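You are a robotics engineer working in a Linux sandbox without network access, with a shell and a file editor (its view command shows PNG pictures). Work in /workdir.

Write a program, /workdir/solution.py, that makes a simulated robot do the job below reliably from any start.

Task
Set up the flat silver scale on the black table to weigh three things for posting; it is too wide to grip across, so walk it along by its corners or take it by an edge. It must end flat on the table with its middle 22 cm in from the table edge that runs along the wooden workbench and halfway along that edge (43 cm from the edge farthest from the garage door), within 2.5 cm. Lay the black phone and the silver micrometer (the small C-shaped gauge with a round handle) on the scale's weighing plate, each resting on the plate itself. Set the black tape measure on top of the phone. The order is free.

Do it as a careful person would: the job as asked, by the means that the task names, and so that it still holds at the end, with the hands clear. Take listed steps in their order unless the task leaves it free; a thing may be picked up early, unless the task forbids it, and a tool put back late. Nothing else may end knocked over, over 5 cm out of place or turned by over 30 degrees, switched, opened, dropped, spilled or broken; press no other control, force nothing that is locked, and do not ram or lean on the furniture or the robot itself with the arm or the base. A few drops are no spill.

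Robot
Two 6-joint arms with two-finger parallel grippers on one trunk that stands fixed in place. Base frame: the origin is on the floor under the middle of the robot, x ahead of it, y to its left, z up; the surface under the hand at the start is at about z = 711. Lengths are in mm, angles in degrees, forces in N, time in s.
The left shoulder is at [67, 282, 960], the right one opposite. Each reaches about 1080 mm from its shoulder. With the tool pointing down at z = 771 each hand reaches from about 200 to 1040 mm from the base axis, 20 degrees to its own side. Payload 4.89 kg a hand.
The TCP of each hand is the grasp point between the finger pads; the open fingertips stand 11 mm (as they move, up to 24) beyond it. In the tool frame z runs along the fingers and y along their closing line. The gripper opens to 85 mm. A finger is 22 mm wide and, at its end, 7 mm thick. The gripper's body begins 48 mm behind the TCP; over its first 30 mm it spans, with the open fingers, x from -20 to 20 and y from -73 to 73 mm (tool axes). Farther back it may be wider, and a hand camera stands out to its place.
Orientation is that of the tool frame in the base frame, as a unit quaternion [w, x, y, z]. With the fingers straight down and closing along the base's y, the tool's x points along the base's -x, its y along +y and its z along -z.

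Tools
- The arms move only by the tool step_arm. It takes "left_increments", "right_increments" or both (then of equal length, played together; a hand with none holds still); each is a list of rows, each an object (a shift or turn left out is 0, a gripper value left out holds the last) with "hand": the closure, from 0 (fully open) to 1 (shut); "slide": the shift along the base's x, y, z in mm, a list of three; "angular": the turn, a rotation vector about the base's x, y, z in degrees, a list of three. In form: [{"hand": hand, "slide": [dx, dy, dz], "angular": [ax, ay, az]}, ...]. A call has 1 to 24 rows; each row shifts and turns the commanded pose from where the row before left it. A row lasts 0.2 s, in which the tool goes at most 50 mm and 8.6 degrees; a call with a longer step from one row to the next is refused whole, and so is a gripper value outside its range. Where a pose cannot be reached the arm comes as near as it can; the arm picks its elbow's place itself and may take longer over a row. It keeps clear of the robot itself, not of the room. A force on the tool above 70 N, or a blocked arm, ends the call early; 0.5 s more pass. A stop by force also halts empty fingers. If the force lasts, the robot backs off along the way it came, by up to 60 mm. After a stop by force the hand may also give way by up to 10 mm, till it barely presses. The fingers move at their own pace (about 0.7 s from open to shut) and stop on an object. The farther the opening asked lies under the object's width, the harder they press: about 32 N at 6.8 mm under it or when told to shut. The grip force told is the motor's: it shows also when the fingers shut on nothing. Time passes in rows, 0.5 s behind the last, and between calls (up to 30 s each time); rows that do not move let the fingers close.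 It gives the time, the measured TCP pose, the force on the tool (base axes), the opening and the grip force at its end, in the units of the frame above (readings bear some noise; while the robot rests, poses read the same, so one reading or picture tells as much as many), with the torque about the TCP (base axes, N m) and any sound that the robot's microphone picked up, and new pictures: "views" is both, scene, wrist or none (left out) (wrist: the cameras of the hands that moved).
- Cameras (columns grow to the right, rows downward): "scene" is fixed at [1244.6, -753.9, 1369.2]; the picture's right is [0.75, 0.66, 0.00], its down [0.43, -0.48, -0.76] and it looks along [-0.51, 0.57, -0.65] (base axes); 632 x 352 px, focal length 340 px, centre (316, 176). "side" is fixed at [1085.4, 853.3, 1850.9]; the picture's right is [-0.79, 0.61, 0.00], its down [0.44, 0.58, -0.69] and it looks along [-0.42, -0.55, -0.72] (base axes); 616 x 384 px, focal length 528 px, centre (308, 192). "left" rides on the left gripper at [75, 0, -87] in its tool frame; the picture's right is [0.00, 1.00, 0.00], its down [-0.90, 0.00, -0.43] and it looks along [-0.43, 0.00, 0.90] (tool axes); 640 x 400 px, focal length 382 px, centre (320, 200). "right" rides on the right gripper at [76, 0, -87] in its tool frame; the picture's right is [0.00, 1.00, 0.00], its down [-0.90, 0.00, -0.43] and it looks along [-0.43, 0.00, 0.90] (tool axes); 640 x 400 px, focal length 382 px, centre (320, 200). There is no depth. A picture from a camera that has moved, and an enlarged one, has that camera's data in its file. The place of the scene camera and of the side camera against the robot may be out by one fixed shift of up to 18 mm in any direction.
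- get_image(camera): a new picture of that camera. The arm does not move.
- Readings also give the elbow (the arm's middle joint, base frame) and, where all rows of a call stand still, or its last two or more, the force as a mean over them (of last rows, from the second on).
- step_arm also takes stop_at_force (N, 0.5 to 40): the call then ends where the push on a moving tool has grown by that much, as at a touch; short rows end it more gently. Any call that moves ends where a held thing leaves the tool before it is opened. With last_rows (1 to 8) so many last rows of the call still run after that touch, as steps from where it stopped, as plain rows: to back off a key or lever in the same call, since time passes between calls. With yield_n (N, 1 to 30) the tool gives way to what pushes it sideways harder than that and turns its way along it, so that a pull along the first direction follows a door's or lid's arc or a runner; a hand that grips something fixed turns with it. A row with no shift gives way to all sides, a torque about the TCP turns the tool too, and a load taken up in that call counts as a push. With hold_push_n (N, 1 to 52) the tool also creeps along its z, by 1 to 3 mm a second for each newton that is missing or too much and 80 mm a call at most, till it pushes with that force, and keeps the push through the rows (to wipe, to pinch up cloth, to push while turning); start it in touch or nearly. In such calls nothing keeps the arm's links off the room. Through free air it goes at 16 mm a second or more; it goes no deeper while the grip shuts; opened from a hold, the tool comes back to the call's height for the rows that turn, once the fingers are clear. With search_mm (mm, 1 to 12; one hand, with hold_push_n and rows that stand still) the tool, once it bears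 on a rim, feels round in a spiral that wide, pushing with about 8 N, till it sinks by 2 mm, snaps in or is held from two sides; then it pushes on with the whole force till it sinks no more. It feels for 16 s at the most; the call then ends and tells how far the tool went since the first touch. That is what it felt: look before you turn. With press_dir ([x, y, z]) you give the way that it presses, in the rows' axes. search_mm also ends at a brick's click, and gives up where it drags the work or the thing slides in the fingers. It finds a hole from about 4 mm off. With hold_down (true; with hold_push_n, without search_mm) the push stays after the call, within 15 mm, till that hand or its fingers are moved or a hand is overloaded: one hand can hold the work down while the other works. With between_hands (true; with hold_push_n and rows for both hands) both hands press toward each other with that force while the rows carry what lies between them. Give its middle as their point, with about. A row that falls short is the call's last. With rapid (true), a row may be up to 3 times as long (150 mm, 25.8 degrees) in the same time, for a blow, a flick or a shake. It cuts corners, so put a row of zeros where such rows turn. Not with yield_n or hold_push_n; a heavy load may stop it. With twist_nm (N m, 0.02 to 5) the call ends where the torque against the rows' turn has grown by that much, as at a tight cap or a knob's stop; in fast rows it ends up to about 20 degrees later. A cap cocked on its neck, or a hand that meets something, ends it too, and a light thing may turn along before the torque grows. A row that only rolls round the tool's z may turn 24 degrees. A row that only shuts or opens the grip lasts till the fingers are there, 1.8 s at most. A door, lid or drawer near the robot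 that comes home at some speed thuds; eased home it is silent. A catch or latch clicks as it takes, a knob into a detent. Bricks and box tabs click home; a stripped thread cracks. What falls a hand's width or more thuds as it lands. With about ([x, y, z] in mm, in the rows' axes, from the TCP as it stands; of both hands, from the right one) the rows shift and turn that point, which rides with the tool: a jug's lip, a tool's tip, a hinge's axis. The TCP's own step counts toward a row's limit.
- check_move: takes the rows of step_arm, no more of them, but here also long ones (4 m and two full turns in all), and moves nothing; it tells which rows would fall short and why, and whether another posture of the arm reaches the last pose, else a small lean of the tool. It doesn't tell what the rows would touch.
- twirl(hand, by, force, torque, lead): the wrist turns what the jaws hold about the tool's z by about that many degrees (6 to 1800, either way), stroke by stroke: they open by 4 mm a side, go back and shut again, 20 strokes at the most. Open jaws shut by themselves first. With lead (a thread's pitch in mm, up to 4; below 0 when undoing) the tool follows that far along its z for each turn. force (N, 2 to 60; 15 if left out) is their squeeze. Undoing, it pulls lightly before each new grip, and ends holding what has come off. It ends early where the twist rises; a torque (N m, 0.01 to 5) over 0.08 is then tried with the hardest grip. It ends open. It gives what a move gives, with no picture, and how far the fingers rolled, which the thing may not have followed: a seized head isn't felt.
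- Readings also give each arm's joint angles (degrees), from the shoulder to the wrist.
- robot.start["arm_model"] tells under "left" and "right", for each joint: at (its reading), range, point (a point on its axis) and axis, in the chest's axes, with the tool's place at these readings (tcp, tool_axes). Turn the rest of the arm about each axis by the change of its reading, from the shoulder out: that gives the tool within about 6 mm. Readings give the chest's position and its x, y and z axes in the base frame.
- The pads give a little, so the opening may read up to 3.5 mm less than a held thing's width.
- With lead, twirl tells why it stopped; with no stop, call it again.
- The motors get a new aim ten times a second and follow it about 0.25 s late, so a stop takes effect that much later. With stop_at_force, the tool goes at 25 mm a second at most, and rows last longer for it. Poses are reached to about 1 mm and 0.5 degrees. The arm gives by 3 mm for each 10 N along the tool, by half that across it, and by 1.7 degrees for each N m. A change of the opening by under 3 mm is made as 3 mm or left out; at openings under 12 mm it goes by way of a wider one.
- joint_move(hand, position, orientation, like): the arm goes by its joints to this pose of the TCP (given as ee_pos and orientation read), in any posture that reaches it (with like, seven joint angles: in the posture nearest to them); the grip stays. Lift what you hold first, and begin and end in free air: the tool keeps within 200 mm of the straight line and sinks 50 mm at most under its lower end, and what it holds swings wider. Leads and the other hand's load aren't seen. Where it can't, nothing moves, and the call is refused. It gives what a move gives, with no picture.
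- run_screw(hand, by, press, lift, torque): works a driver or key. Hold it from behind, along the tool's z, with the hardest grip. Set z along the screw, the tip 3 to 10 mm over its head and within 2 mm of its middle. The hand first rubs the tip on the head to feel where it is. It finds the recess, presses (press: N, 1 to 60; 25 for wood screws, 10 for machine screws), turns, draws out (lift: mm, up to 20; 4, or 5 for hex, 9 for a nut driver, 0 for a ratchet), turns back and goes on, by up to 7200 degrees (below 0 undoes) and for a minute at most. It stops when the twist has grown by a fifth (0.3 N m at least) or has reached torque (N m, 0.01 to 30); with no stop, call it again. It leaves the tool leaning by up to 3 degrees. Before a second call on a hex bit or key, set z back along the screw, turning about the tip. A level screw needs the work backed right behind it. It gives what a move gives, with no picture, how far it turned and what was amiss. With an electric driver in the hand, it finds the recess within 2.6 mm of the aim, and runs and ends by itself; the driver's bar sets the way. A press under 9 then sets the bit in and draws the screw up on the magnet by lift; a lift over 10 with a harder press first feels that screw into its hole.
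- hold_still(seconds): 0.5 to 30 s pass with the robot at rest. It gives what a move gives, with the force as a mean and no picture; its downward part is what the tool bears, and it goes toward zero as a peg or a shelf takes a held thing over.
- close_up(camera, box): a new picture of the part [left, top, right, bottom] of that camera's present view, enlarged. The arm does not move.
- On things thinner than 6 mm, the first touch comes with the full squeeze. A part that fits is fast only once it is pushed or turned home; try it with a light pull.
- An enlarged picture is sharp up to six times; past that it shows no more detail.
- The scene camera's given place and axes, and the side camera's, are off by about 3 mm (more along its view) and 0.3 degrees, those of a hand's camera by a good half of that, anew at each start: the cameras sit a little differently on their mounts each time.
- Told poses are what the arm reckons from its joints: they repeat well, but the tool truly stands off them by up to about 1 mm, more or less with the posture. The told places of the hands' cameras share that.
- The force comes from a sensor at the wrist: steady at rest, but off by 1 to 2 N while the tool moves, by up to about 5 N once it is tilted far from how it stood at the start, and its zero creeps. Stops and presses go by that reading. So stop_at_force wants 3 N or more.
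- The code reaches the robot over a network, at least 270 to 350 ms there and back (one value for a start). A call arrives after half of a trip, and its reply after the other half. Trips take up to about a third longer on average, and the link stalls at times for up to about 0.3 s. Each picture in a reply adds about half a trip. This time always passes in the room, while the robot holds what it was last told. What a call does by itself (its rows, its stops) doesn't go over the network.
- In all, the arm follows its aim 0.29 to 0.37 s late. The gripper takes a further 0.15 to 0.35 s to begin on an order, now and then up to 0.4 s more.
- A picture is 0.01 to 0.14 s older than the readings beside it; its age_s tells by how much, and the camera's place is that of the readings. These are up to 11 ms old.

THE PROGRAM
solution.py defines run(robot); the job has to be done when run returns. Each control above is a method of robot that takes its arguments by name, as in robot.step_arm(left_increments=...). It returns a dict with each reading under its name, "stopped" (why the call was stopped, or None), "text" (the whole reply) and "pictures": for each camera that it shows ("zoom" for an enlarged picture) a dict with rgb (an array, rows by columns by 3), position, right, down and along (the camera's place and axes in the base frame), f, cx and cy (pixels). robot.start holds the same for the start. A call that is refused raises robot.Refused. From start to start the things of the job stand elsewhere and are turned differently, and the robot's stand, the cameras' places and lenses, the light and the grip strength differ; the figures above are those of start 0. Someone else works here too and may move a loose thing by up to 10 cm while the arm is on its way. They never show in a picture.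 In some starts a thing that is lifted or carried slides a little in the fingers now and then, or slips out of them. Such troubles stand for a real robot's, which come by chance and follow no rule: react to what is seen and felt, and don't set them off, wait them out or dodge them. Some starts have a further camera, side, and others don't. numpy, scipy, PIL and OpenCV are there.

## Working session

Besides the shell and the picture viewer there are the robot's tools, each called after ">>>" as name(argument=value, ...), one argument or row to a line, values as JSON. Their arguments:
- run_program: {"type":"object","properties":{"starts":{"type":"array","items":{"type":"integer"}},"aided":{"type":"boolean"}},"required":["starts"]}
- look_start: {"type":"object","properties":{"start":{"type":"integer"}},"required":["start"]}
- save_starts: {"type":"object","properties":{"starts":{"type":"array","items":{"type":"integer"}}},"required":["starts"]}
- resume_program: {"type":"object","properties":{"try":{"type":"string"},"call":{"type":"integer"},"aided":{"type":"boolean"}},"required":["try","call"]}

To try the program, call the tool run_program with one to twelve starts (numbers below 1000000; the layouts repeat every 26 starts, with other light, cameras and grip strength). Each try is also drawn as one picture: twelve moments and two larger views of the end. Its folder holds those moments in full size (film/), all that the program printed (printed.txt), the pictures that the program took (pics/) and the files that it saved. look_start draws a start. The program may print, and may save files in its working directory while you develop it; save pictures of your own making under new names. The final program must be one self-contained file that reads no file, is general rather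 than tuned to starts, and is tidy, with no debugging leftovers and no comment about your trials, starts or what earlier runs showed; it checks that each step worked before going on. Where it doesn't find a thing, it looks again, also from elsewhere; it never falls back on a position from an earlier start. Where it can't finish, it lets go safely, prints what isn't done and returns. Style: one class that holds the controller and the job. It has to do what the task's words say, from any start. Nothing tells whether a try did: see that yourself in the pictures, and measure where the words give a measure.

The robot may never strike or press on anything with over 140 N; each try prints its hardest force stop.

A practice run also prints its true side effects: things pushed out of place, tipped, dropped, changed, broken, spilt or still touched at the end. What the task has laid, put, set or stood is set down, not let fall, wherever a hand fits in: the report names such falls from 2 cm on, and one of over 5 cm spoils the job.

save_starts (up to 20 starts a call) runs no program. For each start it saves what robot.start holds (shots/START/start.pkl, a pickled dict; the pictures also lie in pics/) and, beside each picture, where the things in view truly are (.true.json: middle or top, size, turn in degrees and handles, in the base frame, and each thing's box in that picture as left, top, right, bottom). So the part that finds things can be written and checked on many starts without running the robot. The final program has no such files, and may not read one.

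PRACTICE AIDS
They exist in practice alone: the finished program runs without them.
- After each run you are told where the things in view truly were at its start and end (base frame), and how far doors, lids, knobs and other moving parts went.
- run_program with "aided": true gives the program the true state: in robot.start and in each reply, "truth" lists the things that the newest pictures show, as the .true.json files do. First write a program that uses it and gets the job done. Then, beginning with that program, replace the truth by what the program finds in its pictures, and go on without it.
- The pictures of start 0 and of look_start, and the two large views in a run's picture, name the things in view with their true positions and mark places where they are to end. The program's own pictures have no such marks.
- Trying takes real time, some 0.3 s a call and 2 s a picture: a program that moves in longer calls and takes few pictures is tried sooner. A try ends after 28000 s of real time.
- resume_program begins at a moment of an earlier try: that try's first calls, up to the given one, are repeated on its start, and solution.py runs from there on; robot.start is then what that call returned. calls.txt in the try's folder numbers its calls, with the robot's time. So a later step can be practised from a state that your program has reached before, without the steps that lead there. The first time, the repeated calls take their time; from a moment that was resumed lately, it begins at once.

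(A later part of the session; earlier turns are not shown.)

>>> run_program(
  starts=[232,233],
)

```text
start 232: the program ran to its end; ended at 331 s after 171 calls; force stops 0; side effects: none; picture: runs/037_start232/film.png
truly, at the start (base frame, mm): parts scale middle [822.0, 116.0, 720.0], turned 90.0 degrees; black card table top [666.0, -16.0, 711.0], turned 90.0 degrees; mobile phone middle [705.0, -80.0, 716.0], turned -13.0 degrees; parts scale pan top [804.0, 116.0, 729.0], turned 90.0 degrees; micrometer middle [404.0, 383.0, 718.0], turned -178.0 degrees; tape measure middle [556.0, -86.0, 728.0], turned -120.0 degrees; test supply middle [563.0, 590.0, 763.0], turned 90.0 degrees; micrometer thimble middle [449.0, 402.0, 720.0], turned to 1441.2 degrees (shut 0.0, open 18000.0); tape hook middle [528.0, -86.0, 725.0], slid to -0.0 (shut 0.0, open 210.0); tape lock slide middle [534.0, -69.0, 725.0], slid to 0.0 (shut 0.0, open 6.0); yellow square head middle [388.0, -140.0, 721.0], slid to -0.0 (shut -20.0, open 301.0); phone volume key middle [669.0, -112.0, 717.0], slid to -0.0 (shut 0.0, open 1.0); test supply power key middle [645.0, 626.0, 738.0], slid to -0.0 (shut 0.0, open 2.0); short bush bracket middle [377.0, -369.0, 780.0], turned to 0.0 degrees (shut 0.0, open 45.0); phone power key middle [718.0, -123.0, 717.0], slid to -0.0 (shut 0.0, open 1.0); red test probe middle [800.0, 547.0, 722.0], turned -90.0 degrees
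truly, at the end (base frame, mm): parts scale middle [664.0, 185.0, 720.0], turned 84.0 degrees; black card table top [666.0, -16.0, 711.0], turned 90.0 degrees; mobile phone middle [643.0, 155.0, 734.0], turned -6.0 degrees; parts scale pan top [646.0, 187.0, 729.0], turned 84.0 degrees; micrometer middle [665.0, 230.0, 736.0], turned -5.0 degrees; tape measure middle [641.0, 159.0, 756.0], turned -119.0 degrees; short bush bracket middle [377.0, -369.0, 780.0], turned to 0.0 degrees (shut 0.0, open 45.0); test supply plug middle [417.0, 720.0, 811.0], turned 90.0 degrees; test supply middle [563.0, 590.0, 763.0], turned 90.0 degrees; blue bleed nipple cap middle [627.0, -420.0, 788.0], turned 99.0 degrees; far sway bar arm middle [284.0, -494.0, 753.0], turned to -0.1 degrees (shut 0.0, open 25.0); test supply cord middle [447.0, 693.0, 731.0]; test supply power key middle [645.0, 626.0, 738.0], slid to -0.0 (shut 0.0, open 2.0); yellow square head middle [388.0, -140.0, 721.0], slid to -0.0 (shut -20.0, open 301.0); square lock nut middle [379.0, -129.0, 724.0], turned to 180.0 degrees (shut 0.0, open 180.0)
truly, parts that move: micrometer thimble turns from 0 (shut) to 18000 (open) degrees: 1441.2 at the start, 1441.1 to 1441.2 on the way, 1441.1 at the end; tape hook slides from 0 (shut) to 210 (open) mm: -0 at the start, -0 to -0 on the way, -0 at the end; tape lock slide slides from 0 (shut) to 6 (open) mm: 0 at the start, 0 to 0 on the way, 0 at the end; yellow square head slides from -20 (shut) to 301 (open) mm: -0 at the start, -0 to -0 on the way, -0 at the end; phone volume key slides from 0 (shut) to 1 (open) mm: -0 at the start, -0 to -0 on the way, -0 at the end; test supply power key slides from 0 (shut) to 2 (open) mm: -0 at the start, -0 to -0 on the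 way, -0 at the end; short bush bracket turns from 0 (shut) to 45 (open) degrees: 0 at the start, 0 to 0 on the way, 0 at the end; phone power key slides from 0 (shut) to 1 (open) mm: -0 at the start, -0 to -0 on the way, -0 at the end
Done.

start 233: the program ran to its end; ended at 405 s after 218 calls; force stops 0; side effects: none; picture: runs/037_start233/film.png
truly, at the start (base frame, mm): parts scale middle [751.0, 290.0, 720.0], turned 90.0 degrees; black card table top [616.0, -66.0, 711.0], turned 90.0 degrees; mobile phone middle [669.0, -103.0, 716.0], turned 54.0 degrees; parts scale pan top [733.0, 290.0, 729.0], turned 90.0 degrees; micrometer middle [475.0, 302.0, 718.0], turned 164.0 degrees; tape measure middle [518.0, -121.0, 728.0], turned -179.0 degrees; test supply middle [513.0, 540.0, 763.0], turned 90.0 degrees; test supply power key middle [595.0, 576.0, 738.0], slid to -0.0 (shut 0.0, open 2.0); micrometer ratchet middle [550.0, 298.0, 721.0], turned to 0.0 degrees (shut 0.0, open 360.0); micrometer thimble middle [524.0, 306.0, 720.0], turned to 1441.2 degrees (shut 0.0, open 18000.0); red test probe middle [750.0, 497.0, 722.0], turned -90.0 degrees; tape lock slide middle [521.0, -93.0, 725.0], slid to 0.0 (shut 0.0, open 6.0); tape hook middle [503.0, -97.0, 725.0], slid to -0.0 (shut 0.0, open 210.0); parts scale tare button middle [837.0, 345.0, 730.0], slid to -0.0 (shut 0.0, open 2.0); two-core probe lead middle [682.0, 657.0, 714.0]; test supply plug middle [367.0, 670.0, 811.0], turned 90.0 degrees
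truly, at the end (base frame, mm): parts scale middle [620.0, 147.0, 720.0], turned 88.0 degrees; black card table top [616.0, -66.0, 711.0], turned 90.0 degrees; mobile phone middle [604.0, 113.0, 734.0], turned 178.0 degrees; parts scale pan top [602.0, 148.0, 729.0], turned 88.0 degrees; micrometer middle [621.0, 189.0, 736.0], turned -2.0 degrees; tape measure middle [605.0, 111.0, 756.0], turned -179.0 degrees; test supply plug middle [367.0, 670.0, 811.0], turned 90.0 degrees; short bush bracket middle [327.0, -419.0, 780.0], turned to 0.0 degrees (shut 0.0, open 45.0); test supply middle [513.0, 540.0, 763.0], turned 90.0 degrees; blue bleed nipple cap middle [577.0, -470.0, 788.0], turned 99.0 degrees; test supply power key middle [595.0, 576.0, 738.0], slid to -0.0 (shut 0.0, open 2.0); far sway bar arm middle [234.0, -544.0, 753.0], turned to -0.1 degrees (shut 0.0, open 25.0); yellow square head middle [338.0, -190.0, 721.0], slid to -0.0 (shut -20.0, open 301.0); sway bar middle [768.0, -490.0, 757.0], turned 99.0 degrees; square lock nut middle [329.0, -179.0, 724.0], turned to 180.0 degrees (shut 0.0, open 180.0)
truly, parts that move: test supply power key slides from 0 (shut) to 2 (open) mm: -0 at the start, -0 to -0 on the way, -0 at the end; micrometer ratchet turns from 0 (shut) to 360 (open) degrees: 0 at the start, 0 to 0 on the way, 0 at the end; micrometer thimble turns from 0 (shut) to 18000 (open) degrees: 1441.2 at the start, 1440.7 to 1441.2 on the way, 1440.7 at the end; tape lock slide slides from 0 (shut) to 6 (open) mm: 0 at the start, 0 to 0 on the way, 0 at the end; tape hook slides from 0 (shut) to 210 (open) mm: -0 at the start, -0 to -0 on the way, -0 at the end; parts scale tare button slides from 0 (shut) to 2 (open) mm: -0 at the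 start, -0 to -0 on the way, -0 at the end; short bush bracket turns from 0 (shut) to 45 (open) degrees: 0 at the start, 0 to 0 on the way, 0 at the end; far sway bar arm turns from 0 (shut) to 25 (open) degrees: -0.1 at the start, -0.1 to -0.1 on the way, -0.1 at the end
Done.
```

View /workdir/runs/037_start232/film.png

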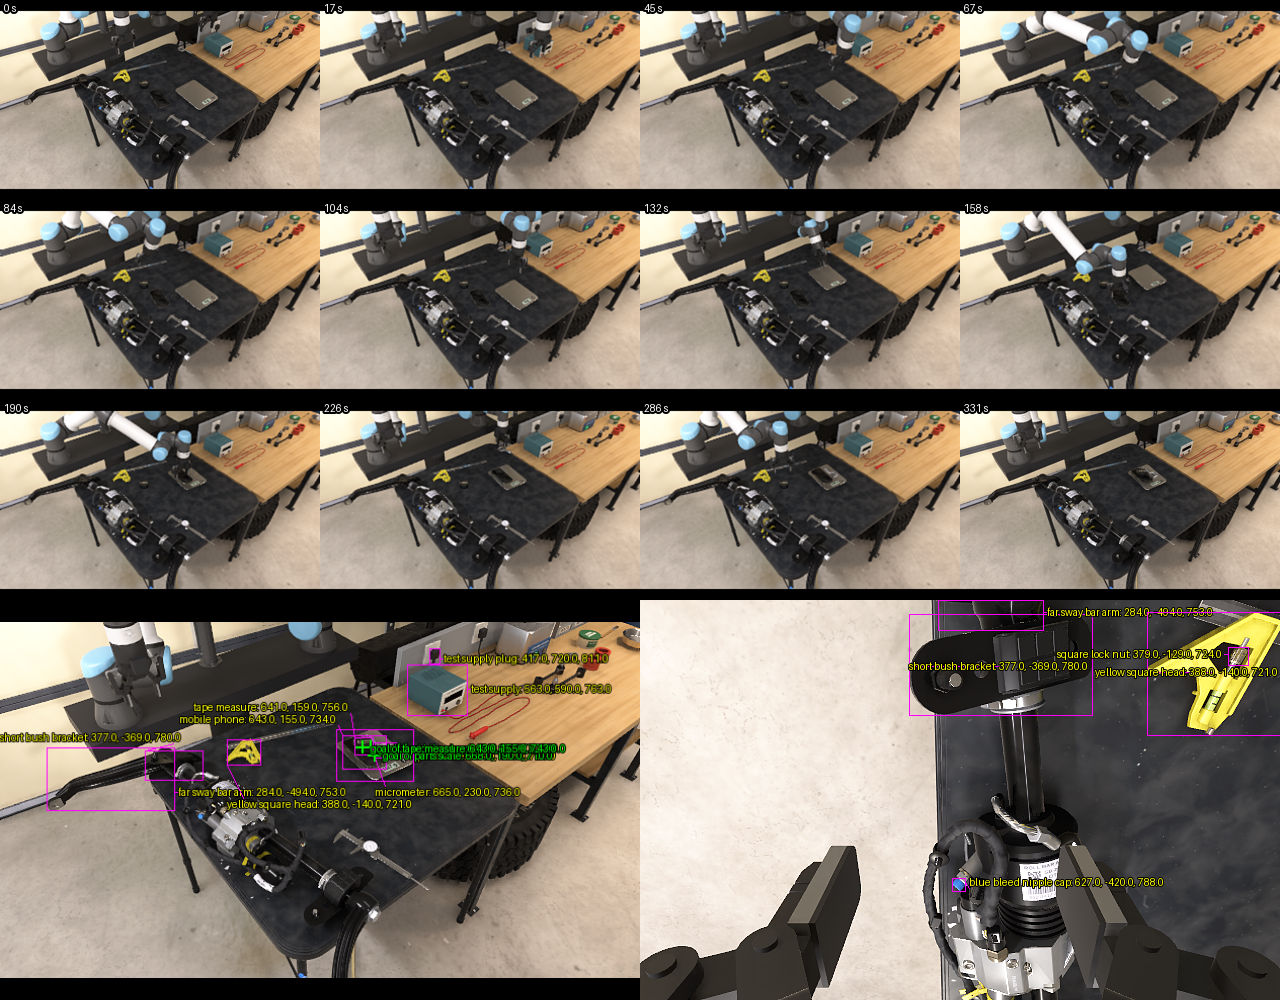

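View /workdir/runs/037_start233/film.png

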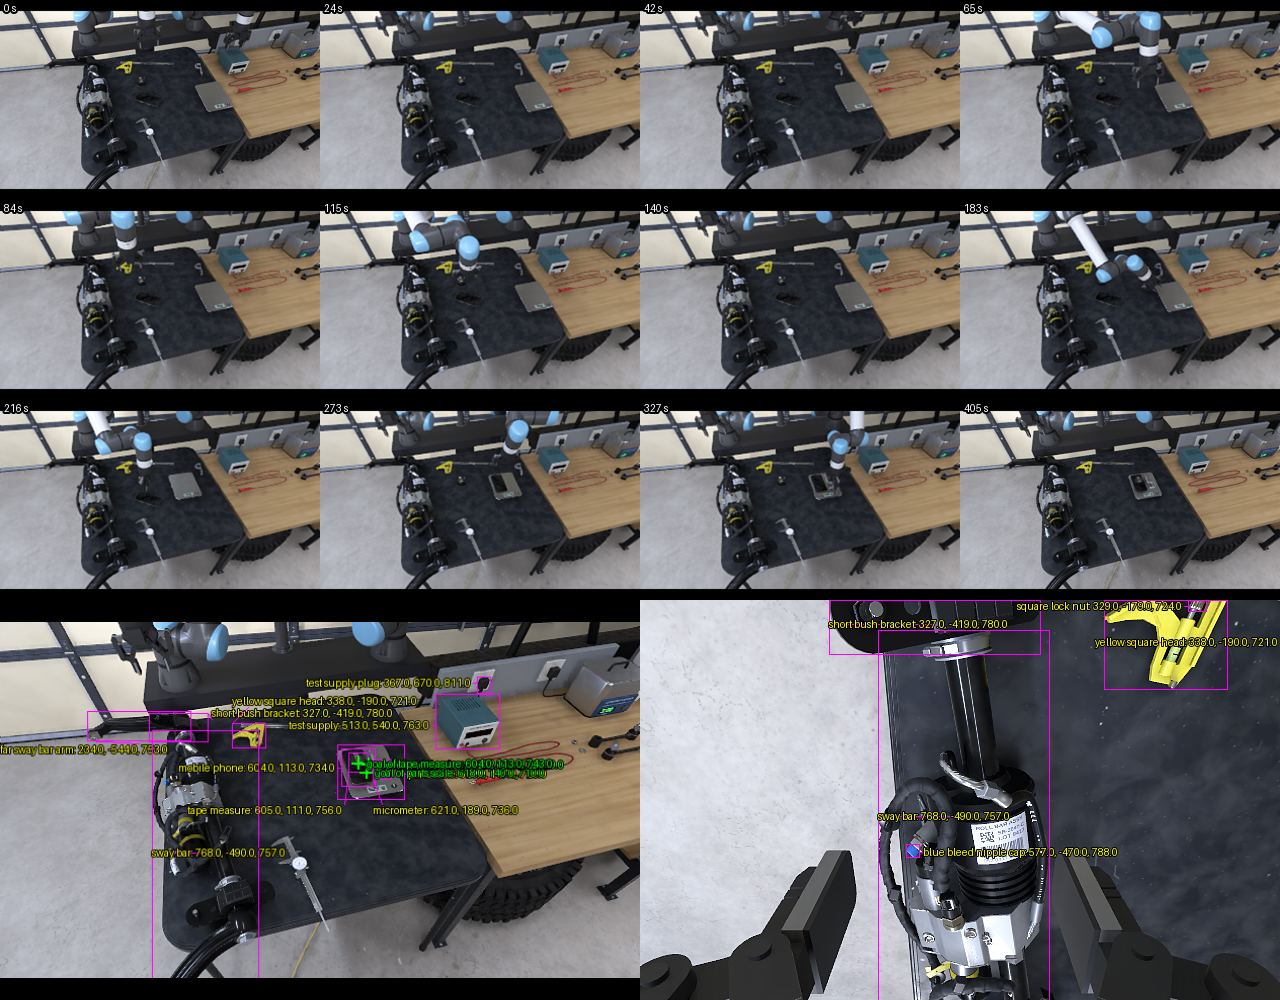

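```bash
cd /workdir && ls runs | tail -30; for s in $(seq 208 233); do d=$(ls -d runs/*_start$s | tail -1); echo "== $d"; cat $d/printed.txt; done
```

```text
032_start171
032_start185
033_start133
034_start133
035_start208
035_start209
035_start210
035_start211
035_start212
035_start213
035_start214
035_start215
035_start216
035_start217
035_start218
035_start219
036_start220
036_start221
036_start222
036_start223
036_start224
036_start225
036_start226
036_start227
036_start228
036_start229
036_start230
036_start231
037_start232
037_start233
== runs/035_start208
Setback: the left hand fell short
Setback: the left hand fell short
Setback: stopped in row 5 (right hand): the held thing left the tool; the commanded pose is now the measured one
Done.
== runs/035_start209
Setback: stopped in row 5 (right hand): the held thing left the tool; the commanded pose is now the measured one
Setback: stopped in row 5 (right hand): the held thing left the tool; the commanded pose is now the measured one
Setback: stopped in row 8 (right hand): the held thing left the tool; the commanded pose is now the measured one
Done.
== runs/035_start210
Setback: the phone is not where it was
Done.
== runs/035_start211
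Setback: stopped in row 5 (left hand): the held thing left the tool; the commanded pose is now the measured one
Setback: stopped in row 6 (left hand): the held thing left the tool; the commanded pose is now the measured one
Done.
== runs/035_start212
Setback: the scale is not where it was
Done.
== runs/035_start213
Setback: the phone is not where it was
Done.
== runs/035_start214
Setback: stopped in row 5 (right hand): the held thing left the tool; the commanded pose is now the measured one
Done.
== runs/035_start215
Setback: stopped in row 5 (right hand): the held thing left the tool; the commanded pose is now the measured one
Done.
== runs/035_start216
Setback: something lies where the finger has to go
Done.
== runs/035_start217
Done.
== runs/035_start218
Setback: the phone is not where it was
Done.
== runs/035_start219
Done.
== runs/036_start220
Done.
== runs/036_start221
Setback: something lies where the finger has to go
Done.
== runs/036_start222
Done.
== runs/036_start223
Setback: stopped in row 16 (left hand): the held thing left the tool; the commanded pose is now the measured one
Done.
== runs/036_start224
Setback: something lies where the finger has to go
Setback: stopped in row 13 (right hand): the held thing left the tool; the commanded pose is now the measured one
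Done.
== runs/036_start225
Done.
== runs/036_start226
Setback: the scale is not where it was
Done.
== runs/036_start227
Done.
== runs/036_start228
Setback: stopped in row 4 (right hand): the held thing left the tool; the commanded pose is now the measured one
Done.
== runs/036_start229
Setback: the phone is not where it was
Done.
== runs/036_start230
Done.
== runs/036_start231
Done.
== runs/037_start232
Done.
== runs/037_start233
Done.
```

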